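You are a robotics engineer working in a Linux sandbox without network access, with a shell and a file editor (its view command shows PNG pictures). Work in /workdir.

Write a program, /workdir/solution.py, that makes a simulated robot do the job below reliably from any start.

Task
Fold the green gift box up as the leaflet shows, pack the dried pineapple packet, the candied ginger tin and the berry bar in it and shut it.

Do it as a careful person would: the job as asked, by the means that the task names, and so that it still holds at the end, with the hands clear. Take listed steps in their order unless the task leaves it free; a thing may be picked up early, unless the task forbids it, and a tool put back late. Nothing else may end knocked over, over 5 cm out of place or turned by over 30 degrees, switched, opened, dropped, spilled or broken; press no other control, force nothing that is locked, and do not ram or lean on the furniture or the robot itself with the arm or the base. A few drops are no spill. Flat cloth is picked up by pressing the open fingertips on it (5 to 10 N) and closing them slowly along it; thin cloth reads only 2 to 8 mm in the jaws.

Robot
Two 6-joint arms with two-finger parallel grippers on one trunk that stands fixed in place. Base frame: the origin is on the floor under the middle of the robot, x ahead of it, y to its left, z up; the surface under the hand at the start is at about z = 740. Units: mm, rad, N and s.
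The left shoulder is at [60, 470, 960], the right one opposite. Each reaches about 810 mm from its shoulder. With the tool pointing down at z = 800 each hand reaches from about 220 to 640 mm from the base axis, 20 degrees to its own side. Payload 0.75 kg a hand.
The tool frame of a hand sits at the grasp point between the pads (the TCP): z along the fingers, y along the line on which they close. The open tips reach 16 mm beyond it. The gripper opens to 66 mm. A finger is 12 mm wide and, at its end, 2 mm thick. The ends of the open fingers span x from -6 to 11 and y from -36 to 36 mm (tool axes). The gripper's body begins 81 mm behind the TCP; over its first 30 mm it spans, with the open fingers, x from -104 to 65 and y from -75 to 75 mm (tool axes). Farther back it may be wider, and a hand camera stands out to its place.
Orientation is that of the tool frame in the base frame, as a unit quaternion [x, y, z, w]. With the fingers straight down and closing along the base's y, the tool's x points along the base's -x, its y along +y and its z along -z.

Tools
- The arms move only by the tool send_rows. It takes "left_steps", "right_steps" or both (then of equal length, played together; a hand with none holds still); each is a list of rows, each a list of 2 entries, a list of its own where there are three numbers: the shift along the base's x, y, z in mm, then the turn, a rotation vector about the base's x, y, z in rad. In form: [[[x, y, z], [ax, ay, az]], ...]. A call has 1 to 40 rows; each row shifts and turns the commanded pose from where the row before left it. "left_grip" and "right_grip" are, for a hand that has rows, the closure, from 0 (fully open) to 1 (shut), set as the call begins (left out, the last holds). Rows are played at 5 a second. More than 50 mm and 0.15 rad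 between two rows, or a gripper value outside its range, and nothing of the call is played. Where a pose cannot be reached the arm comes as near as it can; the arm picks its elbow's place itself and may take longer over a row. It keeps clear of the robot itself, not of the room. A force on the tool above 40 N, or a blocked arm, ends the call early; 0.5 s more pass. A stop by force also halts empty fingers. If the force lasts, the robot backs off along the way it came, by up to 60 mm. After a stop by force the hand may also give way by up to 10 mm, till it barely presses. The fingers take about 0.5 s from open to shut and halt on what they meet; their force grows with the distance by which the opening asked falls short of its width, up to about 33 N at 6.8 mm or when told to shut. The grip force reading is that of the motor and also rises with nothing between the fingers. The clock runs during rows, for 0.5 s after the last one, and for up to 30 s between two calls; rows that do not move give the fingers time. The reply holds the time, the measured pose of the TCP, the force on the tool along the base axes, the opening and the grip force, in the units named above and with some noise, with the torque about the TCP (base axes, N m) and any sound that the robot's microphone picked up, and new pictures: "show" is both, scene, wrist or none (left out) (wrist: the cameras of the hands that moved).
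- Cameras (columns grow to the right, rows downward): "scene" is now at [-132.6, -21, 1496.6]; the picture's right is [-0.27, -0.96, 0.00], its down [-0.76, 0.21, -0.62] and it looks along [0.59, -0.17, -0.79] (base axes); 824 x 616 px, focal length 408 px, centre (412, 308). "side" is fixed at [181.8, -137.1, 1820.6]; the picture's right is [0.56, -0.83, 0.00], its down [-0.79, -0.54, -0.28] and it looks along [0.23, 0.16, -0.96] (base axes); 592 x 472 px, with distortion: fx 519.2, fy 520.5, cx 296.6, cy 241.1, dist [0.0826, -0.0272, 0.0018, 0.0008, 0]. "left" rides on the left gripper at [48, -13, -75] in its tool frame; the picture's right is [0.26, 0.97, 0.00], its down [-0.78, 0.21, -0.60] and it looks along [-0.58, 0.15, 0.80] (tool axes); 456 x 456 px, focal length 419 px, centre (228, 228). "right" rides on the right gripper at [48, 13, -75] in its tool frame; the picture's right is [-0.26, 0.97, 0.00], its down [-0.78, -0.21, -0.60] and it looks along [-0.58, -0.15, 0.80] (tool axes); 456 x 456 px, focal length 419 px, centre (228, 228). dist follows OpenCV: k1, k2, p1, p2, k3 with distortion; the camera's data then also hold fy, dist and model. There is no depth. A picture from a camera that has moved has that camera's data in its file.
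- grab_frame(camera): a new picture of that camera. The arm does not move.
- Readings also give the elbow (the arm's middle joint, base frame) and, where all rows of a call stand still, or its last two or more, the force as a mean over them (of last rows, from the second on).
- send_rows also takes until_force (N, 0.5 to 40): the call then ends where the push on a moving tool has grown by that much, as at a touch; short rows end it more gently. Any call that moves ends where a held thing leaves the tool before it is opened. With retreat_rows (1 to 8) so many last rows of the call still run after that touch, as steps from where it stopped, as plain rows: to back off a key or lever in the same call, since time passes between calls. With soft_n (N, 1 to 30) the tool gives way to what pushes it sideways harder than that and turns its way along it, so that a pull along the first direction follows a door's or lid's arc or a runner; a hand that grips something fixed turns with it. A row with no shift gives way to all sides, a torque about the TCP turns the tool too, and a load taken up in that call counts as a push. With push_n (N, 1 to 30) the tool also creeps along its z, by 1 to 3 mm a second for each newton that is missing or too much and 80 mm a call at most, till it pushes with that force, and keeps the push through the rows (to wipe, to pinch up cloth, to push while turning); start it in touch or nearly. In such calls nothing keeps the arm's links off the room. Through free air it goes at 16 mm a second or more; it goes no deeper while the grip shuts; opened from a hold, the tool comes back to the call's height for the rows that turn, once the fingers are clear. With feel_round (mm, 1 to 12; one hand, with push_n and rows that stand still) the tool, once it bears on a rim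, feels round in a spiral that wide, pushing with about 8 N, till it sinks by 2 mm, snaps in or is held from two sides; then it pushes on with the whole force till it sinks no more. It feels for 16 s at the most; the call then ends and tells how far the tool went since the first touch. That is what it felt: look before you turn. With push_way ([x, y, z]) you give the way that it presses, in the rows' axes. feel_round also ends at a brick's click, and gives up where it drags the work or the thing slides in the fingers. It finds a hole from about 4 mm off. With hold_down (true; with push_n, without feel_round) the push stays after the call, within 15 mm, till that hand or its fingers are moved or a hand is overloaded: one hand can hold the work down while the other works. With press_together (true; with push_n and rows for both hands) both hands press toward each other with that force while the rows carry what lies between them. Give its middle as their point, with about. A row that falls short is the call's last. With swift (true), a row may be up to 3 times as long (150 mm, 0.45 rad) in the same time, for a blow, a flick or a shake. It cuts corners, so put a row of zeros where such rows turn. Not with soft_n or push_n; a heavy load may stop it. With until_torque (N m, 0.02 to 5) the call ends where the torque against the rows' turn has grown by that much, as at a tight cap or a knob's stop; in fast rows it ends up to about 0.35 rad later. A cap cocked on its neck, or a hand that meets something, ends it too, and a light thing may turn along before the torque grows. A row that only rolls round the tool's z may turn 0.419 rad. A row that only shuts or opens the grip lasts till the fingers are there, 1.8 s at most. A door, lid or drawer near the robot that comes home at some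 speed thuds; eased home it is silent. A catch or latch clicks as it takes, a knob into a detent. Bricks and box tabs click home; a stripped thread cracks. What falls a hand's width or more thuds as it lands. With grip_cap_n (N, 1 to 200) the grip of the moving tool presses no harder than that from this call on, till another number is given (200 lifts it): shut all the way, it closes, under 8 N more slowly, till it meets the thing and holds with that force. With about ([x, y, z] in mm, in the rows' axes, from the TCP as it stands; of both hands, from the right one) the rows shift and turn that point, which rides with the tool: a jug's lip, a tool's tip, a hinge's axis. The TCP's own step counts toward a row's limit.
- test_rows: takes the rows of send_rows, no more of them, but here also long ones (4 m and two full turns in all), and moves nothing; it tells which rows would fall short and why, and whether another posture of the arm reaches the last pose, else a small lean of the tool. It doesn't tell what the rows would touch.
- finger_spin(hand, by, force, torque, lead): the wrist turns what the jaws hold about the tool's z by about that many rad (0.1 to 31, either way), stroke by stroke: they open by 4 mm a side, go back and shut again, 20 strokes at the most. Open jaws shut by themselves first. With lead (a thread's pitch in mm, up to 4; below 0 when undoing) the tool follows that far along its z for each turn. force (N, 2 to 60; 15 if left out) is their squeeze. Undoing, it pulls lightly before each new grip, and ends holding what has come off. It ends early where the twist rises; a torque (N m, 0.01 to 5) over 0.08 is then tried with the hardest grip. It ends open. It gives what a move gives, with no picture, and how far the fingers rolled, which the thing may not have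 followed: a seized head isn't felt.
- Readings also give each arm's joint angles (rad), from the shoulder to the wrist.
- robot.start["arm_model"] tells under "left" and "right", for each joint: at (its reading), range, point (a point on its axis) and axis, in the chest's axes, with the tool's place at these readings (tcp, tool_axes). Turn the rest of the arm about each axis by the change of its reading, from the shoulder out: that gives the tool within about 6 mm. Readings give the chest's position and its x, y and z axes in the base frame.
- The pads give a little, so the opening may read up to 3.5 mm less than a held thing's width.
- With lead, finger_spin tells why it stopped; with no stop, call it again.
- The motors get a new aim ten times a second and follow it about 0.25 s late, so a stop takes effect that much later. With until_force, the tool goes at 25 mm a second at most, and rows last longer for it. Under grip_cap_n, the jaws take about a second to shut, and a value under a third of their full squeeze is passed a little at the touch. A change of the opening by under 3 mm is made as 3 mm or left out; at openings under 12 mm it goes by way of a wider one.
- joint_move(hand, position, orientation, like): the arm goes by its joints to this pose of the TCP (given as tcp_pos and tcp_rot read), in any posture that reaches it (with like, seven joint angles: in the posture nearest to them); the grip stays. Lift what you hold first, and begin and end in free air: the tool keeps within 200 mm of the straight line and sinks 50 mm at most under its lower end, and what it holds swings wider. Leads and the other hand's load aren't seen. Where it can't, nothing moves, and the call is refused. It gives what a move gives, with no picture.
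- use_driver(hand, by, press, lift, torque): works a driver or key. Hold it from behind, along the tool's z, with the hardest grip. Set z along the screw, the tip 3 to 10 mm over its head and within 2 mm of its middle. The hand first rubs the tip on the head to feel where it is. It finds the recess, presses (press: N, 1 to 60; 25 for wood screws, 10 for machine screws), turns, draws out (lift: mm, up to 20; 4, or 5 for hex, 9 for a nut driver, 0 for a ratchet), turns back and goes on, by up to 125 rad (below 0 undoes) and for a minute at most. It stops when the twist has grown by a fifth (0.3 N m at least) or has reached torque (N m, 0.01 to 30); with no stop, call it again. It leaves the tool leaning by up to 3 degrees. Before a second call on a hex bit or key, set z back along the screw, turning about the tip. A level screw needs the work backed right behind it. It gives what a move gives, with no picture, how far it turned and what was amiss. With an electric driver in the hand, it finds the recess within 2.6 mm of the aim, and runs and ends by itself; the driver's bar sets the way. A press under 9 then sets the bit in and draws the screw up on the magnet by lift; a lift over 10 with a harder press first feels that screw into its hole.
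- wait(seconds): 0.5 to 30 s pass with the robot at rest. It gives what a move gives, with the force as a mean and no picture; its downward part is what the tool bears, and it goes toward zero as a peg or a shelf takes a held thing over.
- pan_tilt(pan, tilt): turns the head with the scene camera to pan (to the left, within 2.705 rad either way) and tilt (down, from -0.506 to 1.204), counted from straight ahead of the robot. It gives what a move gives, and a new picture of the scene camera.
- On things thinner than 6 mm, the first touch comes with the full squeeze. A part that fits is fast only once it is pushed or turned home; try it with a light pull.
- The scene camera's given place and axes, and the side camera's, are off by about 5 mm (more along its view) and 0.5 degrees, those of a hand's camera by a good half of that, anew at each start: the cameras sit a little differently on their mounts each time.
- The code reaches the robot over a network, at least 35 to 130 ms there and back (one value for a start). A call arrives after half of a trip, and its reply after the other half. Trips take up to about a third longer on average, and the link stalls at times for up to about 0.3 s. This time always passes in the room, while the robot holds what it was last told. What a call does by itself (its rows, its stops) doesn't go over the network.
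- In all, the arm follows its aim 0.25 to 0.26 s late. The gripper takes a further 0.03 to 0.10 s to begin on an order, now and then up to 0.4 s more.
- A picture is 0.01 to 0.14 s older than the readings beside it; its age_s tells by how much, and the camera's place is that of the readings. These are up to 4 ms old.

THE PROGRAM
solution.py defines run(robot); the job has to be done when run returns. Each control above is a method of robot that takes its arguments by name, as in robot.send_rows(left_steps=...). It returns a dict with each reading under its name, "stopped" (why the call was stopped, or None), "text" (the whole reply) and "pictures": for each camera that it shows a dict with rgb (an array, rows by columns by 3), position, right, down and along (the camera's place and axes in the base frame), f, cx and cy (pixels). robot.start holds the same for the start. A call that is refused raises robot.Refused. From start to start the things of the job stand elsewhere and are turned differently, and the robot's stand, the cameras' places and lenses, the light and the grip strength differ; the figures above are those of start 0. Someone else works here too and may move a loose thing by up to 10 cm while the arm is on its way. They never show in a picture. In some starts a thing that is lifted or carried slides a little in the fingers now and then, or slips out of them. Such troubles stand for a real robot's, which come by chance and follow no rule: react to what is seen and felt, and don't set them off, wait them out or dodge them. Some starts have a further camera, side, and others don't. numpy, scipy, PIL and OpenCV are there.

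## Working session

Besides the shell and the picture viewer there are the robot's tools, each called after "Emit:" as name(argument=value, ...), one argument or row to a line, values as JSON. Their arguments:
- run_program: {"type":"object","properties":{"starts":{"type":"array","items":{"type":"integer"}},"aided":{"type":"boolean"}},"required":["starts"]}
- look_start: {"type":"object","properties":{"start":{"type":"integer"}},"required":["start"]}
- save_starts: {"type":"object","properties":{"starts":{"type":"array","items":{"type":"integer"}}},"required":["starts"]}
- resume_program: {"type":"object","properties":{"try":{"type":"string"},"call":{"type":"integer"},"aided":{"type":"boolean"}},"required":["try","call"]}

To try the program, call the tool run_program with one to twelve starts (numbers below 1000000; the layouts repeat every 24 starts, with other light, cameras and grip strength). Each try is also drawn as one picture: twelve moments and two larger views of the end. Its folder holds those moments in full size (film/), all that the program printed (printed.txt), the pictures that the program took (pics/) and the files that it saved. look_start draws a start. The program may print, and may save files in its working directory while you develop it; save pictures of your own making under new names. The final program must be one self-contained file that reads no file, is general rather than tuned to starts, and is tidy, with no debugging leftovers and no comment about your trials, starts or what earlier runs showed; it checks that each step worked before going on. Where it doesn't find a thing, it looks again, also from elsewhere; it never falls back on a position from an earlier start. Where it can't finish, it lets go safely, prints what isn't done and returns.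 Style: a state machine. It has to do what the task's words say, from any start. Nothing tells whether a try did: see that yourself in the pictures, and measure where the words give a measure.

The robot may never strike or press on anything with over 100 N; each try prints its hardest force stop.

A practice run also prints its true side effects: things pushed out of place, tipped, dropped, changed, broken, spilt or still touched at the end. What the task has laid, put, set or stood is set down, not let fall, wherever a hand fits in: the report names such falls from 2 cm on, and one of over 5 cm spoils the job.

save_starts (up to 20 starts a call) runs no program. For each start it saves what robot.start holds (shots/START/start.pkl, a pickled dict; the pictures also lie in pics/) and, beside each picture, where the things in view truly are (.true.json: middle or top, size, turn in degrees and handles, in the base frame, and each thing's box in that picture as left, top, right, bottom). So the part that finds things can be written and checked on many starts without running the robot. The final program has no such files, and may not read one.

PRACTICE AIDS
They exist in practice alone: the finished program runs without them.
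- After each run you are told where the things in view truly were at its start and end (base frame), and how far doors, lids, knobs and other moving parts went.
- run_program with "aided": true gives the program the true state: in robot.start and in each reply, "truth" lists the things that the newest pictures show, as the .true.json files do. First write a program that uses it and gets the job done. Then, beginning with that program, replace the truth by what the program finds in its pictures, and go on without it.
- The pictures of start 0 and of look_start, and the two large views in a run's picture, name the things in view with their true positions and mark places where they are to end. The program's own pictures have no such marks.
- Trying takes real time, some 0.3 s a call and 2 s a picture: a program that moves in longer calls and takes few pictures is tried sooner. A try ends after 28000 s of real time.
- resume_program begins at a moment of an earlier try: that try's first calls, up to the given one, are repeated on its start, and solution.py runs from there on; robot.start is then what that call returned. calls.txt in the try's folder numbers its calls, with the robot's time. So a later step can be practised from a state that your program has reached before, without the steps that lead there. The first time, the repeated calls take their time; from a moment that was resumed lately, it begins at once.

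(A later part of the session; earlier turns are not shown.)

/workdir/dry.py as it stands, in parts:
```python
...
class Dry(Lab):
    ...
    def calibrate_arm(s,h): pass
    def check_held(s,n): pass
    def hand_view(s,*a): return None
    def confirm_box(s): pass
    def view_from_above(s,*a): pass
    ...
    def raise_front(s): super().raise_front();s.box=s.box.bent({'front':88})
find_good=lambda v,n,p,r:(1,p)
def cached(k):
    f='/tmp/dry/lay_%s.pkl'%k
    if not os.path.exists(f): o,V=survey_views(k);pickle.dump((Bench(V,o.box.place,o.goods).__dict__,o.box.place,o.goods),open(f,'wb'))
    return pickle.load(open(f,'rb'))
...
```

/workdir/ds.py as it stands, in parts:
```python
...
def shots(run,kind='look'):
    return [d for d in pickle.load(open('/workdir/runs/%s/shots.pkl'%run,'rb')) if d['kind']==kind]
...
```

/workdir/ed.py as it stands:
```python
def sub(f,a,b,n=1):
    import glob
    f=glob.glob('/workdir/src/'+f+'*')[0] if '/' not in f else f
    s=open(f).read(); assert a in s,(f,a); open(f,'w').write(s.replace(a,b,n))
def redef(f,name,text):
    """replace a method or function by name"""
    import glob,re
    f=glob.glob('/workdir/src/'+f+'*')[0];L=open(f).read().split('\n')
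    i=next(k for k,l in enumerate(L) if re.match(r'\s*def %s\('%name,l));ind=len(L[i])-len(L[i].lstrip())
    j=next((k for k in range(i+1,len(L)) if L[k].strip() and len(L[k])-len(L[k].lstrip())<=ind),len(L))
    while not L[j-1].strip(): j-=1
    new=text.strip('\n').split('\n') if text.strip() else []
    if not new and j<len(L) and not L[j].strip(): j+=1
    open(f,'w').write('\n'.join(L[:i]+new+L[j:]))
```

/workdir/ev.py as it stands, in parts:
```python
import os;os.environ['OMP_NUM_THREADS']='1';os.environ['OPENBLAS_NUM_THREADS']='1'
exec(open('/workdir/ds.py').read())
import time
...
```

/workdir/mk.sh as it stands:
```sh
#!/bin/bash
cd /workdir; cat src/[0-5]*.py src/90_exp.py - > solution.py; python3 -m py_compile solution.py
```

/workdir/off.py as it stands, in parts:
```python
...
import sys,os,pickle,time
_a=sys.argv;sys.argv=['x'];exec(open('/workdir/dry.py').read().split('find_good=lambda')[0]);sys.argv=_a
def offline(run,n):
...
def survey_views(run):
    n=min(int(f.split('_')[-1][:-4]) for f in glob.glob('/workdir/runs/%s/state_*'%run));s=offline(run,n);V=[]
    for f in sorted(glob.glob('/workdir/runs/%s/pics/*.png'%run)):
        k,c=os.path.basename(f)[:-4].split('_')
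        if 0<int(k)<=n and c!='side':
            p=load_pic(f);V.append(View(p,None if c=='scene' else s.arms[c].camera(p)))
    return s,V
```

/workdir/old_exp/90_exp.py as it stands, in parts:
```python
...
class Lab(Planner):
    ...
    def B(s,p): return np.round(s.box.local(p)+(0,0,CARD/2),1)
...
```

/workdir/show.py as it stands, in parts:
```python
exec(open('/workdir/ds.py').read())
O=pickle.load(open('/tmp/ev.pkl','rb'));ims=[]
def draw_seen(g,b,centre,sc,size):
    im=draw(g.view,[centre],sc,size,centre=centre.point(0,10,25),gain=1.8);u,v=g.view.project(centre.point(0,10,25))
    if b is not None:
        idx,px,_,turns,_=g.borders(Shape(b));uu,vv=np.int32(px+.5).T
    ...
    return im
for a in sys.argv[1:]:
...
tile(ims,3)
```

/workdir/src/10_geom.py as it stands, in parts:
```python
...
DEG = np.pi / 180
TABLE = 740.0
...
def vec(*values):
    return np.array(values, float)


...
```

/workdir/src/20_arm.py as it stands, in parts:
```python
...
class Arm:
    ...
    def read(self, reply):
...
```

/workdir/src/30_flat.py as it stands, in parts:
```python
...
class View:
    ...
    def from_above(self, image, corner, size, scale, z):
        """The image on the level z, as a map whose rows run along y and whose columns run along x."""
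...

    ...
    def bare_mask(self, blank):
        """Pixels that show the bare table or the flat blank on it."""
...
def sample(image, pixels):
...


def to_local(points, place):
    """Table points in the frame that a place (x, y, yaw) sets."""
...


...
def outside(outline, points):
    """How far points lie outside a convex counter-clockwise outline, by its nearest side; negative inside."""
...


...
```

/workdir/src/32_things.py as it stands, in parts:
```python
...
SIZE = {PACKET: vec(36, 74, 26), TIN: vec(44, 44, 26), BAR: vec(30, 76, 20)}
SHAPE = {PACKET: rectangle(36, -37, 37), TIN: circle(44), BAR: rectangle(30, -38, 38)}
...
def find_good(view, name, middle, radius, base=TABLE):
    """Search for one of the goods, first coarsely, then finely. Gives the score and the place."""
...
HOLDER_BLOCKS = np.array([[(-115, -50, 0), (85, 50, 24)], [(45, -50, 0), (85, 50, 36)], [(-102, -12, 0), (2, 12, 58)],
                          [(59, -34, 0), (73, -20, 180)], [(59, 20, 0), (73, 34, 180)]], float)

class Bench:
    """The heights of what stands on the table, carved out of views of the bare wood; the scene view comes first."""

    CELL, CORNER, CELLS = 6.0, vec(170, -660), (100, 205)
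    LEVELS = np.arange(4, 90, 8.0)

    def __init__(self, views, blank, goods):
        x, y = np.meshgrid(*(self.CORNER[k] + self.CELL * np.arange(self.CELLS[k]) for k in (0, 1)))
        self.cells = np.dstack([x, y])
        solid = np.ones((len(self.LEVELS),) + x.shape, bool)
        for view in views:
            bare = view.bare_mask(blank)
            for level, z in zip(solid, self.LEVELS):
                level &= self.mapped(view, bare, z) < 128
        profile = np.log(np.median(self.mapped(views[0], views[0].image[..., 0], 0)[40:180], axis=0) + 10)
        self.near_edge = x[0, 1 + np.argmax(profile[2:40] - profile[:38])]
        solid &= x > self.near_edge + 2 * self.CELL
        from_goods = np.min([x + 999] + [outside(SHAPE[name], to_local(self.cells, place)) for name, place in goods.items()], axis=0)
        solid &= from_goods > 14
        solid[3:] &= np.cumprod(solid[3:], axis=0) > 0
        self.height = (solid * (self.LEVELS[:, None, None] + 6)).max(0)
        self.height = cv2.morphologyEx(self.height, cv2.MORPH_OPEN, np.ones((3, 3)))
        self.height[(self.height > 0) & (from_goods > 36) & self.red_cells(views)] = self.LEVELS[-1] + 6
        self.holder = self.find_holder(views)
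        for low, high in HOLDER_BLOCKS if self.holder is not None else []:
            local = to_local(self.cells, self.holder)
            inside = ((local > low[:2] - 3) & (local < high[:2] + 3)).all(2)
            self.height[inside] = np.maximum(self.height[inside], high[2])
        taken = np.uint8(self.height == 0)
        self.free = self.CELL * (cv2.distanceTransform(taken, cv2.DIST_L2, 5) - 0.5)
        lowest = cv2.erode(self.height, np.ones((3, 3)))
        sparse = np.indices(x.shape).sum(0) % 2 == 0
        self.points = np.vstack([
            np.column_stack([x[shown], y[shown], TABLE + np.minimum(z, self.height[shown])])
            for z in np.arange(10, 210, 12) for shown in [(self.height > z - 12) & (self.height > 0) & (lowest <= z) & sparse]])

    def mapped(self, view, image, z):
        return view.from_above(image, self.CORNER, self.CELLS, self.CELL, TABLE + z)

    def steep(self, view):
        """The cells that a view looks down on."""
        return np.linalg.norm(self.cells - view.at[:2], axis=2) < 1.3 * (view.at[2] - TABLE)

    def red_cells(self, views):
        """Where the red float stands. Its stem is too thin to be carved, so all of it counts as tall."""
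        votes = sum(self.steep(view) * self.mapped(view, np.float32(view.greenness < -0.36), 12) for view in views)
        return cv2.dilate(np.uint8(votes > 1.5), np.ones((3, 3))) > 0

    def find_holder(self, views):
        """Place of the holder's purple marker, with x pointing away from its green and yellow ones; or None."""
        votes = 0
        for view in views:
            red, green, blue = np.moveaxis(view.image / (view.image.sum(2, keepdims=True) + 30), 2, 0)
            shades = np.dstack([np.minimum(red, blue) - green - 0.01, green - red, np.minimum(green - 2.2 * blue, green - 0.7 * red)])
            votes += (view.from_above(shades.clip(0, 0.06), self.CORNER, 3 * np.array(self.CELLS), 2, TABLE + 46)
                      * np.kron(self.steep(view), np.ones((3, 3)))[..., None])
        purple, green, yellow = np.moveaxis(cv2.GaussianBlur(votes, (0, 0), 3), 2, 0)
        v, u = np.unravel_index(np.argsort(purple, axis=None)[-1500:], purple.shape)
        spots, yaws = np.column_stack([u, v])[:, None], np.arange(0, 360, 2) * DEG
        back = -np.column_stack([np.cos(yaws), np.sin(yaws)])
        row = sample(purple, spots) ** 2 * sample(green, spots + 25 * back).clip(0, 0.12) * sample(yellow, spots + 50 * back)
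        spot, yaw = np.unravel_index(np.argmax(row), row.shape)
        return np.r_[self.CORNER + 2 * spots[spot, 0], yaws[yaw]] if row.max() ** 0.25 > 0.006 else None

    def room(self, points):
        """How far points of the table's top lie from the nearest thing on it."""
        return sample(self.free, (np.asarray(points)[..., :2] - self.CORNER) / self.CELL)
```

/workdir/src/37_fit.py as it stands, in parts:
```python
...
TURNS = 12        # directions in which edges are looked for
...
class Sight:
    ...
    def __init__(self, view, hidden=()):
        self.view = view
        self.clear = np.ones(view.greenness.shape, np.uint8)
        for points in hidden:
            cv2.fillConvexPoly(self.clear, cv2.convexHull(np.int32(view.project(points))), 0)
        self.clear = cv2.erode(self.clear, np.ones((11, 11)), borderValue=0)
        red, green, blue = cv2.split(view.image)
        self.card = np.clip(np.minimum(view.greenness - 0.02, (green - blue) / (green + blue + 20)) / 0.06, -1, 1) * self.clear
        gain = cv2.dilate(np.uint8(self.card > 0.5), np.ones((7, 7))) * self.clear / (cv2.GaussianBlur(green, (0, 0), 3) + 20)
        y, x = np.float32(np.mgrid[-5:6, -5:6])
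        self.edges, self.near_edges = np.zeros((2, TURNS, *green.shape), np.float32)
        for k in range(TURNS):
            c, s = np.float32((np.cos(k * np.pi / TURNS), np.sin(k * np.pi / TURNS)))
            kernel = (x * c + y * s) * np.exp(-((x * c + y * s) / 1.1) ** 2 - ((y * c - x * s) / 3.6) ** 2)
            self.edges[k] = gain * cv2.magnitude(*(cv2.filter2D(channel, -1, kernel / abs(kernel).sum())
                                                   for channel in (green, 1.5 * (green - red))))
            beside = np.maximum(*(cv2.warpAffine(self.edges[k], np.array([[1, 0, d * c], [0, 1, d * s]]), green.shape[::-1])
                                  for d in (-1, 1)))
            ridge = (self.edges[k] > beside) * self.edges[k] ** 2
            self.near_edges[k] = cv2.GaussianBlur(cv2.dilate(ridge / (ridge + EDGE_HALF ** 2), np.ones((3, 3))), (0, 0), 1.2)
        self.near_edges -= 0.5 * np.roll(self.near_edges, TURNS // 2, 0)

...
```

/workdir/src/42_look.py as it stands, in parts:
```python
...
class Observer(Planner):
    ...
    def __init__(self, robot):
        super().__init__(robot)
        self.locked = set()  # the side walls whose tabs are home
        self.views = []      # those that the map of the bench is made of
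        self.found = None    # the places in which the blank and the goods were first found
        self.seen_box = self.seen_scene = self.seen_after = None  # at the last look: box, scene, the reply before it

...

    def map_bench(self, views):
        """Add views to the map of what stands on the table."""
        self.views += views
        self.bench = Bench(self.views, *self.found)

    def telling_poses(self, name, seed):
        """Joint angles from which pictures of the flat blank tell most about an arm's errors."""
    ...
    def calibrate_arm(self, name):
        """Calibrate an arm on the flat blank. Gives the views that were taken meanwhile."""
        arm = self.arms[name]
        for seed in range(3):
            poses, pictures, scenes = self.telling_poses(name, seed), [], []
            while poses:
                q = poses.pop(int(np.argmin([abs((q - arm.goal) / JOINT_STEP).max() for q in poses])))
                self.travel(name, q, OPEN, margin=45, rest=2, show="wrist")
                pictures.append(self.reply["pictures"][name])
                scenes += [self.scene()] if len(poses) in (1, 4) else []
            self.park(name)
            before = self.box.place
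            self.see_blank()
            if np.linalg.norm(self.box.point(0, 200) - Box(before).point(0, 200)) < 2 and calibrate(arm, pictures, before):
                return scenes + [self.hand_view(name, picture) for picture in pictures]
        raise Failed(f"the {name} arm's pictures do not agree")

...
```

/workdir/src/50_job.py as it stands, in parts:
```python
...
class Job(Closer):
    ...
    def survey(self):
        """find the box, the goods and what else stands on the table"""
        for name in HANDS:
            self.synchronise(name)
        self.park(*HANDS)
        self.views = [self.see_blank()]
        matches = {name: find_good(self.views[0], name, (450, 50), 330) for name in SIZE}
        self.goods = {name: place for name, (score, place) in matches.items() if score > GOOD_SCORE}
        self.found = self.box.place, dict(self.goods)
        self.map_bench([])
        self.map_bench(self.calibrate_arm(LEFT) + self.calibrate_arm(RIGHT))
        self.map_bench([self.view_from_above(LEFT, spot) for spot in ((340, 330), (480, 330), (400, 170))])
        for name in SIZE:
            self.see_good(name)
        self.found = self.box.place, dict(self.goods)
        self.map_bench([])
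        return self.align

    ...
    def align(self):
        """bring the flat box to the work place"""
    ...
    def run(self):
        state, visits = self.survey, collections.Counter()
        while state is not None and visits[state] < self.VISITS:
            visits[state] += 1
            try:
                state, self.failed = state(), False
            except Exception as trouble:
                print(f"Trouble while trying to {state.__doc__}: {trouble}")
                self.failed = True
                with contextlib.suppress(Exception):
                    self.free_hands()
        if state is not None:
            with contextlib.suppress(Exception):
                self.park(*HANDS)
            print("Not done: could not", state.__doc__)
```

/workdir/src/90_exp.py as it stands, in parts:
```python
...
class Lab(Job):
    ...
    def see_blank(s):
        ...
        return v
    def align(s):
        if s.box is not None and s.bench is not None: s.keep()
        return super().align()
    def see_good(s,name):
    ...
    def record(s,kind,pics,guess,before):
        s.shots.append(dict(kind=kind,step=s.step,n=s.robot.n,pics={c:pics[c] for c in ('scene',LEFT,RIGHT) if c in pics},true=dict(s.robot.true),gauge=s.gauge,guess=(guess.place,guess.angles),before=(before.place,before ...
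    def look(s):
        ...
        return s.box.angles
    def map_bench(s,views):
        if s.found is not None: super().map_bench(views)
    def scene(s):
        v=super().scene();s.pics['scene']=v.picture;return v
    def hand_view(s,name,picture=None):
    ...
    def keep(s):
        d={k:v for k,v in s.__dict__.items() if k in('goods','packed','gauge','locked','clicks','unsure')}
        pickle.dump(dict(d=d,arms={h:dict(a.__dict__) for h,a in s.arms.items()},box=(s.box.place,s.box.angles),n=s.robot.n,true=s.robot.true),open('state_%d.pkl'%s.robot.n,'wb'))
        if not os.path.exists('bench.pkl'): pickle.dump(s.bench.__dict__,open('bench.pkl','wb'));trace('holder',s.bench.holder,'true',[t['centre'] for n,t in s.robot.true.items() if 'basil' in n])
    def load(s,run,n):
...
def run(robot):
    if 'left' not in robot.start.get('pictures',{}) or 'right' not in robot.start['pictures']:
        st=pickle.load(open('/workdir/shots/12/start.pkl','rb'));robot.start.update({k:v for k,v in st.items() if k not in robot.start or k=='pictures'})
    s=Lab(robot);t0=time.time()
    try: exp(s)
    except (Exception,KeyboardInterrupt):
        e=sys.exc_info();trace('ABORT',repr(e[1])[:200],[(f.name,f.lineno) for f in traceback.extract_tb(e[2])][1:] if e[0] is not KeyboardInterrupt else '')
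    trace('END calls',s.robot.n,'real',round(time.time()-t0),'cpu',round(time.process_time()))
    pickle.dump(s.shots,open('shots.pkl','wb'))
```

```bash
cd /workdir; sed -n 124,160p src/37_fit.py; python3 - <<'E'
exec(open('/workdir/ed.py').read())
s=open('src/32_things.py').read()
i=s.index('class Bench:')
s=s[:i]+'''class Bench:
    """The heights of what stands on the table, carved out of views of the bare wood and of the flat blank."""

    CELL, CORNER, CELLS = 6.0, vec(170, -660), (100, 205)
    LEVELS = np.arange(4, 90, 8.0)

    def __init__(self, scene, blank, goods):
        self.blank, self.goods = blank, dict(goods)  # the places in which they were first found
        self.cells = np.dstack(np.meshgrid(*(self.CORNER[k] + self.CELL * np.arange(self.CELLS[k]) for k in (0, 1))))
        profile = np.log(np.median(self.mapped(scene, scene.image[..., 0], 0)[40:180], axis=0) + 10)
        self.near_edge = self.cells[0, 1 + np.argmax(profile[2:40] - profile[:38]), 0]
        self.solid = np.array([self.cells[..., 0] > self.near_edge + 2 * self.CELL] * len(self.LEVELS))
        self.red = self.shades = 0  # how much of the float's red, and of the markers' colours, was seen in each place
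        self.add(scene)
        self.update()

    def mapped(self, view, image, z):
        return view.from_above(image, self.CORNER, self.CELLS, self.CELL, TABLE + z)

    def add(self, view):
        """Take in what another view shows; it counts from the next update on."""
        bare = view.bare_mask(self.blank)
        for level, z in zip(self.solid, self.LEVELS):
            level &= self.mapped(view, bare, z) < 128
        steep = np.linalg.norm(self.cells - view.at[:2], axis=2) < 1.3 * (view.at[2] - TABLE)
        self.red += steep * self.mapped(view, np.float32(view.greenness < -0.36), 12)
        red, green, blue = np.moveaxis(view.image / (view.image.sum(2, keepdims=True) + 30), 2, 0)
        shades = np.dstack([np.minimum(red, blue) - green - 0.01, green - red, np.minimum(green - 2.2 * blue, green - 0.7 * red)])
        self.shades += (view.from_above(shades.clip(0, 0.06), self.CORNER, 3 * np.array(self.CELLS), 2, TABLE + 46)
                        * np.kron(steep, np.ones((3, 3), bool))[..., None])

    def update(self):
        """Work out the heights. The red float's stem is too thin to be carved, so all of the float counts as tall."""
        x, y = np.moveaxis(self.cells, 2, 0)
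        from_goods = np.min([x + 999] + [outside(SHAPE[name], to_local(self.cells, place))
                                         for name, place in self.goods.items()], axis=0)
        solid = self.solid & (from_goods > 14)
        solid[3:] &= np.cumprod(solid[3:], axis=0) > 0
        height = cv2.morphologyEx((solid * (self.LEVELS[:, None, None] + 6)).max(0), cv2.MORPH_OPEN, np.ones((3, 3)))
        red = cv2.dilate(np.uint8(self.red > 1.5), np.ones((3, 3))) > 0
        height[(height > 0) & (from_goods > 36) & red] = self.LEVELS[-1] + 6
        holder = self.find_holder()
        for low, high in HOLDER_BLOCKS if holder is not None else []:
            local = to_local(self.cells, holder)
            inside = ((local > low[:2] - 3) & (local < high[:2] + 3)).all(2)
            height[inside] = np.maximum(height[inside], high[2])
        self.free = self.CELL * (cv2.distanceTransform(np.uint8(height == 0), cv2.DIST_L2, 5) - 0.5)
        lowest = cv2.erode(height, np.ones((3, 3)))
        sparse = np.indices(x.shape).sum(0) % 2 == 0
        self.points = np.vstack([
            np.column_stack([x[shown], y[shown], TABLE + np.minimum(z, height[shown])])
            for z in np.arange(10, 210, 12) for shown in [(height > z - 12) & (height > 0) & (lowest <= z) & sparse]])

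    def find_holder(self):
        """Place of the holder's purple marker, with x pointing away from its green and yellow ones; or None."""
        purple, green, yellow = np.moveaxis(cv2.GaussianBlur(self.shades, (0, 0), 3), 2, 0)
        v, u = np.unravel_index(np.argsort(purple, axis=None)[-1500:], purple.shape)
        spots, yaws = np.column_stack([u, v])[:, None], np.arange(0, 360, 2) * DEG
        back = -np.column_stack([np.cos(yaws), np.sin(yaws)])
        row = sample(purple, spots) ** 2 * sample(green, spots + 25 * back).clip(0, 0.12) * sample(yellow, spots + 50 * back)
        spot, yaw = np.unravel_index(np.argmax(row), row.shape)
        return np.r_[self.CORNER + 2 * spots[spot, 0], yaws[yaw]] if row.max() ** 0.25 > 0.006 else None

    def room(self, points):
        """How far points of the table's top lie from the nearest thing on it."""
        return sample(self.free, (np.asarray(points)[..., :2] - self.CORNER) / self.CELL)
'''
open('src/32_things.py','w').write(s)
sub('42','''        self.views = []      # those that the map of the bench is made of
        self.found = None    # the places in which the blank and the goods were first found
''','')
redef('42','map_bench','''    def map_bench(self, views):
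        """Add views to the map of what stands on the table."""
        for view in views:
            self.bench.add(view)
        self.bench.update()
''')
sub('50','''        self.views = [self.see_blank()]
        matches = {name: find_good(self.views[0], name, (450, 50), 330) for name in SIZE}
''','''        scene = self.see_blank()
        matches = {name: find_good(scene, name, (450, 50), 330) for name in SIZE}
''')
sub('50','''        self.found = self.box.place, dict(self.goods)
        self.map_bench([])
        self.map_bench(self.calibrate_arm(LEFT) + self.calibrate_arm(RIGHT))
''','''        self.bench = Bench(scene, self.box.place, self.goods)
        self.map_bench(itertools.chain(self.calibrate_arm(LEFT), self.calibrate_arm(RIGHT)))
''')
sub('50','''        self.found = self.box.place, dict(self.goods)
        self.map_bench([])
''','''        self.bench.goods = dict(self.goods)
        self.bench.update()
''')
sub('42','''                return scenes + [self.hand_view(name, picture) for picture in pictures]''','''                return itertools.chain(scenes, (self.hand_view(name, picture) for picture in pictures))''')
sub('90','''    def map_bench(s,views):
        if s.found is not None: super().map_bench(views)
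''','')
sub('90',"s.bench.holder","s.bench.find_holder()")
sub('90',"s.shots.append(dict(kind=kind","(lambda d:pickle.dump(d,open('shot_%d.pkl'%s.robot.n,'wb')))(dict(kind=kind")
sub('90',"    pickle.dump(s.shots,open('shots.pkl','wb'))","")
sub('90',"'cpu',round(time.process_time()))","'cpu',round(time.process_time()),'MB',__import__('resource').getrusage(0).ru_maxrss//1024)")
sub('90','''    def align(s):
''','''    def align(s):
        """align"""
''')
E
grep -n "shots" ds.py ev.py show.py | cut -c1-200
```

```text
    def matches(self, shape, nudged, reach):
        """For the shape's edges in view: how they move with each nudge, how far off the picture's edges lie, and weights."""
        index, pixels, normals, turns, lengths = self.borders(shape)
        shifts = np.linspace(-2, 2, 41) * reach
        at = pixels[:, None] + normals[:, None] * shifts[:, None] + np.outer(turns, (0, len(self.clear)))[:, None]
        strength = sample(self.edges.reshape(-1, self.clear.shape[1]), at)
        peaks = np.pad((strength[:, 1:-1] >= strength[:, 2:]) & (strength[:, 1:-1] >= strength[:, :-2]), ((0, 0), (1, 1)))
        worth = peaks * strength / (strength + 2 * EDGE_HALF) * np.exp(-0.5 * (shifts / reach) ** 2)
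        slopes = ((self.view.project(nudged[:, index]) - pixels) * normals).sum(2).T
        return slopes, shifts[worth.argmax(1)], lengths / 5 * worth.max(1) ** 2

    def agreement(self, shape):
        """The share of the shape's silhouette that runs along a border of the green."""
        mask, kernel = self.silhouette(shape), np.ones((7, 7), np.uint8)
        inside, outside = cv2.erode(mask, kernel), cv2.dilate(mask, kernel)
        rings = [self.card[(cv2.dilate(inside, None) > inside) & (self.clear > 0)],
                 -self.card[(cv2.erode(outside, None) < outside) & (self.clear > 0)]]
        return min(np.mean(ring > 0) if len(ring) else 0 for ring in rings)


def ways_to_bend(box, name):
    """The changes of crease angles that are tried for one panel."""
    angles, part = box.angles, name.split()[-1]
    low, high, step = {"floor": (0, 30, 3), "front": (0, 120, 3), "back": (0, 111, 3), "lid": (-100, 96, 2),
                       "tuck": (-30, 125, 5), "wing": (-10, 125, 4), "ear": (-20, 125, 5), "outer": (0, 96, 2),
                       "top": (0, 0, 1), "inner": (0, 91, 3)}[part]
    for angle in range(low, high, step):
        if part == "floor":  # with its back wall bent only a little, the box may tip onto it
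            if angles["back"] < 40:
                yield {name: angle, "back": angles["back"] + angle - angles[name], "front": angles["front"] - angle + angles[name]}
        elif part == "inner":
            yield {name: angle, PANELS[name][0]: angle}
        elif part != "ear" or angles[name.split()[0] + " outer"] < 70:
            yield {name: angle}
        if part == "back":
            yield {name: angle, "lid": angles["lid"] + angles[name] - angle}

ds.py:8:_ST=pickle.load(open('/workdir/shots/12/start.pkl','rb'))
ds.py:18:def shots(run,kind='look'):
ds.py:19:    return [d for d in pickle.load(open('/workdir/runs/%s/shots.pkl'%run,'rb')) if d['kind']==kind]
ev.py:14:    S=shots(r);out=[]
show.py:10:    r,i=a.split(':');o=next(o for o in O if o['r']==r and o['i']==int(i));d=shots(r)[int(i)];G=sights_of(d);t=true_box(d);print(a,angle_text(o['b'][1]))
```

```bash
cd /workdir; python3 - <<'E'
exec(open('/workdir/ed.py').read())
sub('37','''        self.edges, self.near_edges = np.zeros((2, TURNS, *green.shape), np.float32)
''','''        self.edges, self.near_edges = (np.zeros((TURNS, *green.shape), kind) for kind in (np.float32, np.float16))
''')
sub('50','''        state, visits = self.survey, collections.Counter()
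''','''        state, visits, told = self.survey, collections.Counter(), set()
''')
sub('50','''                print(f"Trouble while trying to {state.__doc__}: {trouble}")
''','''                if str(trouble) not in told:
                    print(f"Trouble while trying to {state.__doc__}: {trouble}")
                told.add(str(trouble))
''')
sub('/workdir/ds.py',"return [d for d in pickle.load(open('/workdir/runs/%s/shots.pkl'%run,'rb')) if d['kind']==kind]","F=sorted(glob.glob('/workdir/runs/%s/shot_*.pkl'%run),key=lambda f:int(f.split('_')[-1][:-4]))\n    return [d for d in ([pickle.load(open(f,'rb')) for f in F] or pickle.load(open('/workdir/runs/%s/shots.pkl'%run,'rb'))) if d['kind']==kind]")
sub('/workdir/dry.py',"find_good=lambda v,n,p,r:(1,p)","find_good=lambda v,n,p,r:(1,p)\nfind_again=find_good")
sub('/workdir/dry.py',"    def hand_view(s,*a): return None","    def hand_view(s,*a): return None\n    def map_bench(s,v): pass")
sub('/workdir/dry.py',"pickle.dump((Bench(V,o.box.place,o.goods).__dict__","B=Bench(V[0],o.box.place,o.goods);[B.add(v) for v in V[1:]];B.update();pickle.dump((B.__dict__")
E
cat > /tmp/t8.py <<'E'
exec(open('/workdir/off.py').read())
for run in ('089_start32','089_start46'):
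    o,V=survey_views(run);B=Bench(V[0],o.box.place,o.goods);[B.add(v) for v in V[1:]];B.update()
    print(len(B.points),len(o.bench.points),B.near_edge,o.bench.near_edge,abs(B.free-o.bench.free).mean(),B.find_holder(),o.bench.holder)
E
python3 /tmp/t8.py; cat dryall.sh; python3 dry.py 3 16 2>&1 | tail -5
```

```text
6637 6528 224.0 224.0 1.1758077 [476.   336.     0.03] [476.   334.     0.03]
4992 4676 308.0 308.0 5.75505 [582.   224.     0.07] [582.   224.     0.07]
#!/bin/bash
cd /workdir; A=(${@:-$(seq 0 23)}); n=${#A[@]}
OMP_NUM_THREADS=1 python3 dry.py -m ${A[@]:0:n/2} > /tmp/d1.txt 2>&1 &
OMP_NUM_THREADS=1 python3 dry.py -m ${A[@]:n/2} > /tmp/d2.txt 2>&1; wait; cat /tmp/d1.txt /tmp/d2.txt | cut -c1-220
Done: the box is folded, packed and shut
3 calls 382 t 27 drag draw | NEAR 0
Done: the box is folded, packed and shut
16 calls 414 t 35 draw drag drag drag | NEAR 0
```

```bash
cd /workdir; ./mk.sh <<'E'
def exp(s): s.max_fails=8;s.run()
E
```

```text
(no output)
```

Emit:
run_program(
  starts=[36,39,40,41,43,44,45,47,52,53,56,70],
  aided=true,
)

```text
start 36: the program ran to its end; ended at 1639 s after 671 calls; force stops 0; side effects: none; picture: runs/090_start36/film.png
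truly, at the start (base frame, mm): green gift box middle [368.0, 4.0, 741.0], turned -112.0 degrees; dried pineapple packet middle [271.0, 241.0, 753.0], turned 171.0 degrees; green gift box inside top [371.0, 3.0, 742.0], turned -112.0 degrees; candied ginger tin middle [461.0, 250.0, 753.0], turned 5.0 degrees; berry bar middle [565.0, 259.0, 750.0], turned 122.0 degrees; chard marker middle [365.0, 375.0, 775.0], turned -90.0 degrees; kale marker middle [415.0, 375.0, 775.0], turned -90.0 degrees; lamp post middle [531.0, 348.0, 835.0], turned -90.0 degrees; lamp post middle [531.0, 402.0, 835.0], turned -90.0 degrees; basil marker middle [465.0, 375.0, 775.0], turned -90.0 degrees; filler cap middle [280.0, 340.0, 749.0], turned -90.0 degrees; parts holder middle [450.0, 375.0, 758.0], turned -90.0 degrees; level float middle [275.0, 415.0, 781.0], turned -90.0 degrees; green gift box left inner wall middle [429.0, 157.0, 741.0], turned to -0.0 degrees (shut 90.0, open 0.0); green gift box left wall top middle [419.0, 132.0, 741.0], turned to -0.0 degrees (shut 90.0, open 0.0); green gift box left front ear middle [337.0, 129.0, 741.0], turned to -0.0 degrees (shut 90.0, open 0.0)
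truly, at the end (base frame, mm): green gift box middle [372.0, 52.0, 741.0], turned -91.0 degrees; dried pineapple packet middle [372.0, 44.0, 755.0], turned 89.0 degrees; green gift box inside top [376.0, 52.0, 742.0], turned -91.0 degrees; candied ginger tin middle [371.0, 1.0, 755.0], turned -85.0 degrees; berry bar middle [371.0, 91.0, 752.0], turned -90.0 degrees; chard marker middle [365.0, 375.0, 775.0], turned -90.0 degrees; filler cap middle [280.0, 340.0, 749.0], turned -90.0 degrees; green gift box left wall top middle [373.0, 136.0, 791.0], turned to 91.1 degrees (shut 90.0, open 0.0); kale marker middle [415.0, 375.0, 775.0], turned -90.0 degrees; green gift box left front ear middle [344.0, 136.0, 765.0], turned to 89.4 degrees (shut 90.0, open 0.0); green gift box left lid wing middle [372.0, 130.0, 771.0], turned to 88.8 degrees (shut 90.0, open 0.0); green gift box left outer wall middle [373.0, 139.0, 766.0], turned to 89.5 degrees (shut 90.0, open 0.0); green gift box left inner wall middle [373.0, 133.0, 767.0], turned to 88.1 degrees (shut 90.0, open 0.0); level float middle [275.0, 415.0, 781.0], turned -90.0 degrees; green gift box left back ear middle [401.0, 136.0, 764.0], turned to 89.4 degrees (shut 90.0, open 0.0); lamp post middle [531.0, 348.0, 835.0], turned -90.0 degrees
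truly, parts that move: green gift box left inner wall turns from 90 (shut) to 0 (open) degrees: -0 at the start, -0 to 106.2 on the way, 88.1 at the end; green gift box left wall top turns from 90 (shut) to 0 (open) degrees: -0 at the start, -0.6 to 103.1 on the way, 91.1 at the end; green gift box left front ear turns from 90 (shut) to 0 (open) degrees: -0 at the start, -20.1 to 151.7 on the way, 89.4 at the end; green gift box front wall turns from 90 (shut) to 0 (open) degrees: 0 at the start, 0 to 149.9 on the way, 89.3 at the end; green gift box right inner wall turns from 90 (shut) to 0 (open) degrees: -0 at the start, -0 to 95.3 on the way, 83.3 at the end; green gift box left outer wall turns from 90 (shut) to 0 (open) degrees: -0 at the start, -1 to 90.5 on the way, 89.5 at the end; green gift box left back ear turns from 90 (shut) to 0 (open) degrees: 0 at the start, -17.9 to 152 on the way, 89.4 at the end; green gift box right front ear turns from 90 (shut) to 0 (open) degrees: -0 at the start, -20.1 to 151.3 on the way, 89.4 at the end
Done: the box is folded, packed and shut

start 39: the program ran to its end; ended at 1876 s after 731 calls; force stops 0; side effects: none; picture: runs/090_start39/film.png
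truly, at the start (base frame, mm): green gift box middle [383.0, -134.0, 741.0], turned -56.0 degrees; dried pineapple packet middle [418.0, 172.0, 753.0], turned -156.0 degrees; green gift box inside top [386.0, -131.0, 742.0], turned -56.0 degrees; candied ginger tin middle [321.0, 162.0, 753.0], turned -87.0 degrees; berry bar middle [572.0, 108.0, 750.0], turned -29.0 degrees; green gift box left inner wall middle [292.0, 4.0, 741.0], turned to -0.0 degrees (shut 90.0, open 0.0); green gift box front wall middle [320.0, -175.0, 741.0], turned to 0.0 degrees (shut 90.0, open 0.0); green gift box left back ear middle [387.0, -5.0, 741.0], turned to 0.0 degrees (shut 90.0, open 0.0); green gift box left wall top middle [306.0, -18.0, 741.0], turned to -0.0 degrees (shut 90.0, open 0.0); green gift box left lid wing middle [457.0, 31.0, 741.0], turned to 0.0 degrees (shut 90.0, open 0.0); green gift box left outer wall middle [322.0, -41.0, 741.0], turned to -0.0 degrees (shut 90.0, open 0.0); green gift box left front ear middle [263.0, -87.0, 741.0], turned to -0.0 degrees (shut 90.0, open 0.0); filler cap middle [330.0, 290.0, 749.0], turned -90.0 degrees; green gift box right front ear middle [379.0, -262.0, 741.0], turned to -0.0 degrees (shut 90.0, open 0.0); chard marker middle [415.0, 325.0, 775.0], turned -90.0 degrees; green gift box right outer wall middle [444.0, -226.0, 741.0], turned to -0.0 degrees (shut 90.0, open 0.0)
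truly, at the end (base frame, mm): green gift box middle [367.0, 45.0, 741.0], turned -88.0 degrees; dried pineapple packet middle [367.0, 42.0, 755.0], turned 92.0 degrees; green gift box inside top [371.0, 45.0, 742.0], turned -88.0 degrees; candied ginger tin middle [369.0, -2.0, 755.0], turned -174.0 degrees; berry bar middle [365.0, 86.0, 752.0], turned 91.0 degrees; filler cap middle [330.0, 290.0, 749.0], turned -90.0 degrees; green gift box left wall top middle [364.0, 129.0, 791.0], turned to 90.4 degrees (shut 90.0, open 0.0); chard marker middle [415.0, 325.0, 775.0], turned -90.0 degrees; level float middle [325.0, 365.0, 781.0], turned -90.0 degrees; green gift box left front ear middle [334.0, 128.0, 765.0], turned to 89.4 degrees (shut 90.0, open 0.0); green gift box left outer wall middle [364.0, 131.0, 766.0], turned to 89.5 degrees (shut 90.0, open 0.0); green gift box left lid wing middle [363.0, 123.0, 771.0], turned to 88.8 degrees (shut 90.0, open 0.0); green gift box left inner wall middle [364.0, 126.0, 767.0], turned to 88.8 degrees (shut 90.0, open 0.0); kale marker middle [465.0, 325.0, 775.0], turned -90.0 degrees; green gift box left back ear middle [392.0, 130.0, 764.0], turned to 89.4 degrees (shut 90.0, open 0.0); green gift box lid middle [367.0, 45.0, 789.0], turned to 91.0 degrees (shut 90.0, open 0.0)
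truly, parts that move: green gift box left inner wall turns from 90 (shut) to 0 (open) degrees: -0 at the start, -0 to 110.1 on the way, 88.8 at the end; green gift box front wall turns from 90 (shut) to 0 (open) degrees: 0 at the start, 0 to 147.1 on the way, 89.2 at the end; green gift box left back ear turns from 90 (shut) to 0 (open) degrees: 0 at the start, -6.7 to 153.6 on the way, 89.4 at the end; green gift box left wall top turns from 90 (shut) to 0 (open) degrees: -0 at the start, -0.9 to 100.8 on the way, 90.4 at the end; green gift box left lid wing turns from 90 (shut) to 0 (open) degrees: 0 at the start, -1.6 to 147.2 on the way, 88.8 at the end; green gift box left outer wall turns from 90 (shut) to 0 (open) degrees: -0 at the start, -0.7 to 90.5 on the way, 89.5 at the end; green gift box left front ear turns from 90 (shut) to 0 (open) degrees: -0 at the start, -12.6 to 150.5 on the way, 89.4 at the end; green gift box right front ear turns from 90 (shut) to 0 (open) degrees: -0 at the start, -12.6 to 152.1 on the way, 89.4 at the end
Done: the box is folded, packed and shut

start 40: the program ran to its end; ended at 741 s after 180 calls; force stops 0; side effects: none; picture: runs/090_start40/film.png
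truly, at the start (base frame, mm): green gift box middle [403.0, -293.0, 741.0], turned -156.0 degrees; dried pineapple packet middle [581.0, -33.0, 753.0], turned 158.0 degrees; green gift box inside top [405.0, -297.0, 742.0], turned -156.0 degrees; candied ginger tin middle [366.0, -77.0, 753.0], turned 151.0 degrees; berry bar middle [503.0, 96.0, 750.0], turned 172.0 degrees; filler cap middle [330.0, 190.0, 749.0], turned -90.0 degrees; chard marker middle [415.0, 225.0, 775.0], turned -90.0 degrees; kale marker middle [465.0, 225.0, 775.0], turned -90.0 degrees; lamp post middle [581.0, 198.0, 835.0], turned -90.0 degrees; level float middle [325.0, 265.0, 781.0], turned -90.0 degrees; basil marker middle [515.0, 225.0, 775.0], turned -90.0 degrees; green gift box right back ear middle [337.0, -404.0, 741.0], turned to 0.0 degrees (shut 90.0, open 0.0); green gift box back wall middle [434.0, -363.0, 741.0], turned to -0.0 degrees (shut 90.0, open 0.0); green gift box right lid wing middle [378.0, -472.0, 741.0], turned to 0.0 degrees (shut 90.0, open 0.0); green gift box right outer wall middle [302.0, -339.0, 741.0], turned to -0.0 degrees (shut 90.0, open 0.0); green gift box right wall top middle [277.0, -350.0, 741.0], turned to -0.0 degrees (shut 90.0, open 0.0)
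truly, at the end (base frame, mm): green gift box middle [403.0, -293.0, 741.0], turned -156.0 degrees; dried pineapple packet middle [472.0, 10.0, 758.0], turned -110.0 degrees; green gift box inside top [405.0, -297.0, 742.0], turned -156.0 degrees; candied ginger tin middle [282.0, 305.0, 753.0], turned -179.0 degrees; berry bar middle [503.0, 96.0, 750.0], turned 172.0 degrees; lamp post middle [581.0, 198.0, 835.0], turned -90.0 degrees; kale marker middle [465.0, 225.0, 775.0], turned -90.0 degrees; basil marker middle [515.0, 225.0, 775.0], turned -90.0 degrees; parts holder middle [500.0, 225.0, 758.0], turned -90.0 degrees; chard marker middle [415.0, 225.0, 775.0], turned -90.0 degrees; green gift box left front ear middle [469.0, -182.0, 741.0], turned to -0.0 degrees (shut 90.0, open 0.0); filler cap middle [330.0, 190.0, 749.0], turned -90.0 degrees; lamp post middle [581.0, 252.0, 835.0], turned -90.0 degrees; leaflet middle [745.0, -49.0, 873.0], turned -91.0 degrees; green gift box left inner wall middle [554.0, -226.0, 741.0], turned to -0.0 degrees (shut 90.0, open 0.0); green gift box right front ear middle [277.0, -269.0, 741.0], turned to -0.0 degrees (shut 90.0, open 0.0)
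truly, parts that move: green gift box right back ear turns from 90 (shut) to 0 (open) degrees: 0 at the start, 0 to 0 on the way, 0 at the end; green gift box back wall turns from 90 (shut) to 0 (open) degrees: -0 at the start, -0 to -0 on the way, -0 at the end; green gift box right lid wing turns from 90 (shut) to 0 (open) degrees: 0 at the start, 0 to 0 on the way, 0 at the end; green gift box right outer wall turns from 90 (shut) to 0 (open) degrees: -0 at the start, -0 to -0 on the way, -0 at the end; green gift box right wall top turns from 90 (shut) to 0 (open) degrees: -0 at the start, -0 to -0 on the way, -0 at the end; green gift box right front ear turns from 90 (shut) to 0 (open) degrees: -0 at the start, -0 to -0 on the way, -0 at the end; green gift box right inner wall turns from 90 (shut) to 0 (open) degrees: -0 at the start, -0 to -0 on the way, -0 at the end; green gift box front wall turns from 90 (shut) to 0 (open) degrees: 0 at the start, 0 to 0 on the way, 0 at the end
Trouble while trying to align: the pineapple packet is not where it was

start 41: the program ran to its end; ended at 1746 s after 700 calls; force stops 0; side effects: none; picture: runs/090_start41/film.png
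truly, at the start (base frame, mm): green gift box middle [384.0, -245.0, 741.0], turned -60.0 degrees; dried pineapple packet middle [369.0, 37.0, 753.0], turned 116.0 degrees; green gift box inside top [388.0, -243.0, 742.0], turned -60.0 degrees; candied ginger tin middle [598.0, 69.0, 753.0], turned 172.0 degrees; berry bar middle [399.0, 133.0, 750.0], turned -82.0 degrees; filler cap middle [330.0, 190.0, 749.0], turned -90.0 degrees; chard marker middle [415.0, 225.0, 775.0], turned -90.0 degrees; kale marker middle [465.0, 225.0, 775.0], turned -90.0 degrees; level float middle [325.0, 265.0, 781.0], turned -90.0 degrees; green gift box right outer wall middle [440.0, -340.0, 741.0], turned to -0.0 degrees (shut 90.0, open 0.0); green gift box back wall middle [450.0, -206.0, 741.0], turned to -0.0 degrees (shut 90.0, open 0.0); green gift box right wall top middle [454.0, -364.0, 741.0], turned to -0.0 degrees (shut 90.0, open 0.0); green gift box right back ear middle [502.0, -298.0, 741.0], turned to 0.0 degrees (shut 90.0, open 0.0); green gift box front wall middle [319.0, -283.0, 741.0], turned to 0.0 degrees (shut 90.0, open 0.0); green gift box right front ear middle [373.0, -373.0, 741.0], turned to -0.0 degrees (shut 90.0, open 0.0); lamp post middle [581.0, 198.0, 835.0], turned -90.0 degrees
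truly, at the end (base frame, mm): green gift box middle [377.0, 42.0, 741.0], turned -92.0 degrees; dried pineapple packet middle [375.0, 38.0, 755.0], turned 91.0 degrees; green gift box inside top [381.0, 42.0, 742.0], turned -92.0 degrees; candied ginger tin middle [378.0, -4.0, 755.0], turned 142.0 degrees; berry bar middle [376.0, 83.0, 752.0], turned 91.0 degrees; level float middle [325.0, 265.0, 781.0], turned -90.0 degrees; chard marker middle [415.0, 225.0, 775.0], turned -90.0 degrees; green gift box left wall top middle [379.0, 126.0, 791.0], turned to 94.4 degrees (shut 90.0, open 0.0); filler cap middle [330.0, 190.0, 749.0], turned -90.0 degrees; green gift box left front ear middle [350.0, 126.0, 765.0], turned to 89.4 degrees (shut 90.0, open 0.0); kale marker middle [465.0, 225.0, 775.0], turned -90.0 degrees; green gift box left lid wing middle [378.0, 120.0, 771.0], turned to 88.8 degrees (shut 90.0, open 0.0); green gift box left outer wall middle [379.0, 128.0, 766.0], turned to 89.5 degrees (shut 90.0, open 0.0); green gift box left inner wall middle [379.0, 123.0, 766.0], turned to 84.8 degrees (shut 90.0, open 0.0); green gift box left back ear middle [408.0, 125.0, 764.0], turned to 89.5 degrees (shut 90.0, open 0.0); basil marker middle [515.0, 225.0, 775.0], turned -90.0 degrees
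truly, parts that move: green gift box right outer wall turns from 90 (shut) to 0 (open) degrees: -0 at the start, -3.5 to 90.5 on the way, 89.5 at the end; green gift box back wall turns from 90 (shut) to 0 (open) degrees: -0 at the start, -3.5 to 145.8 on the way, 91.3 at the end; green gift box right wall top turns from 90 (shut) to 0 (open) degrees: -0 at the start, -0.5 to 103.3 on the way, 95.5 at the end; green gift box right back ear turns from 90 (shut) to 0 (open) degrees: 0 at the start, -18.9 to 152.5 on the way, 89.5 at the end; green gift box front wall turns from 90 (shut) to 0 (open) degrees: 0 at the start, 0 to 150.3 on the way, 89.2 at the end; green gift box right front ear turns from 90 (shut) to 0 (open) degrees: -0 at the start, -21.3 to 150.8 on the way, 89.4 at the end; green gift box right inner wall turns from 90 (shut) to 0 (open) degrees: -0 at the start, -0 to 95.8 on the way, 83.6 at the end; green gift box left front ear turns from 90 (shut) to 0 (open) degrees: -0 at the start, -21.3 to 151.3 on the way, 89.4 at the end
Done: the box is folded, packed and shut

start 43: the program ran to its end; ended at 1614 s after 649 calls; force stops 0; side effects: none; picture: runs/090_start43/film.png
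truly, at the start (base frame, mm): green gift box middle [348.0, -102.0, 741.0], turned -65.0 degrees; dried pineapple packet middle [547.0, 116.0, 753.0], turned 40.0 degrees; green gift box inside top [352.0, -100.0, 742.0], turned -65.0 degrees; candied ginger tin middle [386.0, 311.0, 753.0], turned -148.0 degrees; berry bar middle [488.0, 211.0, 750.0], turned 47.0 degrees; lamp post middle [531.0, 398.0, 835.0], turned -90.0 degrees; lamp post middle [531.0, 452.0, 835.0], turned -90.0 degrees; kale marker middle [415.0, 425.0, 775.0], turned -90.0 degrees; basil marker middle [465.0, 425.0, 775.0], turned -90.0 degrees; chard marker middle [365.0, 425.0, 775.0], turned -90.0 degrees; green gift box left front ear middle [236.0, -38.0, 741.0], turned to -0.0 degrees (shut 90.0, open 0.0); parts holder middle [450.0, 425.0, 758.0], turned -90.0 degrees; green gift box front wall middle [280.0, -134.0, 741.0], turned to 0.0 degrees (shut 90.0, open 0.0); green gift box left outer wall middle [301.0, -1.0, 741.0], turned to -0.0 degrees (shut 90.0, open 0.0); green gift box left wall top middle [290.0, 24.0, 741.0], turned to -0.0 degrees (shut 90.0, open 0.0); filler cap middle [280.0, 390.0, 749.0], turned -90.0 degrees
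truly, at the end (base frame, mm): green gift box middle [366.0, 48.0, 741.0], turned -92.0 degrees; dried pineapple packet middle [363.0, 38.0, 755.0], turned 89.0 degrees; green gift box inside top [370.0, 48.0, 742.0], turned -92.0 degrees; candied ginger tin middle [364.0, -6.0, 755.0], turned 121.0 degrees; berry bar middle [367.0, 83.0, 752.0], turned -90.0 degrees; green gift box left wall top middle [369.0, 132.0, 791.0], turned to 91.8 degrees (shut 90.0, open 0.0); green gift box left front ear middle [340.0, 133.0, 765.0], turned to 89.4 degrees (shut 90.0, open 0.0); filler cap middle [280.0, 390.0, 749.0], turned -90.0 degrees; chard marker middle [365.0, 425.0, 775.0], turned -90.0 degrees; green gift box left outer wall middle [369.0, 134.0, 766.0], turned to 89.5 degrees (shut 90.0, open 0.0); green gift box left lid wing middle [368.0, 126.0, 771.0], turned to 88.8 degrees (shut 90.0, open 0.0); green gift box left inner wall middle [369.0, 129.0, 767.0], turned to 87.4 degrees (shut 90.0, open 0.0); vent cap middle [420.0, -375.0, 750.0], turned -90.0 degrees; green gift box left back ear middle [398.0, 131.0, 764.0], turned to 89.4 degrees (shut 90.0, open 0.0); kale marker middle [415.0, 425.0, 775.0], turned -90.0 degrees; lamp post middle [531.0, 398.0, 835.0], turned -90.0 degrees
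truly, parts that move: green gift box left front ear turns from 90 (shut) to 0 (open) degrees: -0 at the start, -17.9 to 151.3 on the way, 89.4 at the end; green gift box front wall turns from 90 (shut) to 0 (open) degrees: 0 at the start, 0 to 149.1 on the way, 89.3 at the end; green gift box left outer wall turns from 90 (shut) to 0 (open) degrees: -0 at the start, -0.4 to 90.5 on the way, 89.5 at the end; green gift box left wall top turns from 90 (shut) to 0 (open) degrees: -0 at the start, -0.8 to 101 on the way, 91.8 at the end; green gift box left inner wall turns from 90 (shut) to 0 (open) degrees: -0 at the start, -0 to 109 on the way, 87.4 at the end; green gift box left back ear turns from 90 (shut) to 0 (open) degrees: 0 at the start, -17.1 to 150.6 on the way, 89.4 at the end; green gift box right front ear turns from 90 (shut) to 0 (open) degrees: -0 at the start, -17.9 to 150.7 on the way, 89.4 at the end; green gift box right inner wall turns from 90 (shut) to 0 (open) degrees: -0 at the start, -0.1 to 97.3 on the way, 83.3 at the end
Done: the box is folded, packed and shut

start 44: the program ran to its end; ended at 1663 s after 667 calls; force stops 0; side effects: none; picture: runs/090_start44/film.png
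truly, at the start (base frame, mm): green gift box middle [336.0, -126.0, 741.0], turned -93.0 degrees; dried pineapple packet middle [341.0, 231.0, 753.0], turned -126.0 degrees; green gift box inside top [340.0, -126.0, 742.0], turned -93.0 degrees; candied ginger tin middle [494.0, 229.0, 753.0], turned 179.0 degrees; berry bar middle [639.0, 116.0, 750.0], turned 141.0 degrees; green gift box front wall middle [261.0, -122.0, 741.0], turned to -0.0 degrees (shut 90.0, open 0.0); filler cap middle [330.0, 340.0, 749.0], turned -90.0 degrees; green gift box back wall middle [412.0, -130.0, 741.0], turned to -0.0 degrees (shut 90.0, open 0.0); chard marker middle [415.0, 375.0, 775.0], turned -90.0 degrees; green gift box left outer wall middle [342.0, -15.0, 741.0], turned to -0.0 degrees (shut 90.0, open 0.0); green gift box right outer wall middle [330.0, -237.0, 741.0], turned to -0.0 degrees (shut 90.0, open 0.0); green gift box left front ear middle [268.0, -17.0, 741.0], turned to -0.0 degrees (shut 90.0, open 0.0); green gift box left back ear middle [416.0, -25.0, 741.0], turned to 0.0 degrees (shut 90.0, open 0.0); kale marker middle [465.0, 375.0, 775.0], turned -90.0 degrees; green gift box left wall top middle [344.0, 12.0, 741.0], turned to -0.0 degrees (shut 90.0, open 0.0); green gift box right front ear middle [256.0, -227.0, 741.0], turned to -0.0 degrees (shut 90.0, open 0.0)
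truly, at the end (base frame, mm): green gift box middle [365.0, 44.0, 741.0], turned -90.0 degrees; dried pineapple packet middle [367.0, 40.0, 755.0], turned -90.0 degrees; green gift box inside top [369.0, 44.0, 742.0], turned -90.0 degrees; candied ginger tin middle [366.0, -2.0, 755.0], turned 88.0 degrees; berry bar middle [363.0, 87.0, 752.0], turned -89.0 degrees; filler cap middle [330.0, 340.0, 749.0], turned -90.0 degrees; green gift box left wall top middle [365.0, 128.0, 791.0], turned to 94.8 degrees (shut 90.0, open 0.0); chard marker middle [415.0, 375.0, 775.0], turned -90.0 degrees; level float middle [325.0, 415.0, 781.0], turned -90.0 degrees; green gift box left front ear middle [336.0, 128.0, 765.0], turned to 89.4 degrees (shut 90.0, open 0.0); green gift box left outer wall middle [365.0, 130.0, 766.0], turned to 89.5 degrees (shut 90.0, open 0.0); green gift box left lid wing middle [364.0, 122.0, 771.0], turned to 88.8 degrees (shut 90.0, open 0.0); green gift box left inner wall middle [365.0, 125.0, 766.0], turned to 84.3 degrees (shut 90.0, open 0.0); kale marker middle [465.0, 375.0, 775.0], turned -90.0 degrees; green gift box left back ear middle [393.0, 127.0, 764.0], turned to 89.5 degrees (shut 90.0, open 0.0); vent cap middle [470.0, -425.0, 750.0], turned -90.0 degrees
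truly, parts that move: green gift box front wall turns from 90 (shut) to 0 (open) degrees: -0 at the start, -0 to 148.6 on the way, 89.3 at the end; green gift box back wall turns from 90 (shut) to 0 (open) degrees: -0 at the start, -3.2 to 139.9 on the way, 91.2 at the end; green gift box left outer wall turns from 90 (shut) to 0 (open) degrees: -0 at the start, -2 to 90.5 on the way, 89.5 at the end; green gift box right outer wall turns from 90 (shut) to 0 (open) degrees: -0 at the start, -3.3 to 90.5 on the way, 89.5 at the end; green gift box left front ear turns from 90 (shut) to 0 (open) degrees: -0 at the start, -16.5 to 152.7 on the way, 89.4 at the end; green gift box left back ear turns from 90 (shut) to 0 (open) degrees: 0 at the start, -4.7 to 150.7 on the way, 89.5 at the end; green gift box left wall top turns from 90 (shut) to 0 (open) degrees: -0 at the start, -0.5 to 103.2 on the way, 94.8 at the end; green gift box right front ear turns from 90 (shut) to 0 (open) degrees: -0 at the start, -16.5 to 152.2 on the way, 89.4 at the end
Done: the box is folded, packed and shut

start 45: the program ran to its end; ended at 1667 s after 671 calls; force stops 0; side effects: none; picture: runs/090_start45/film.png
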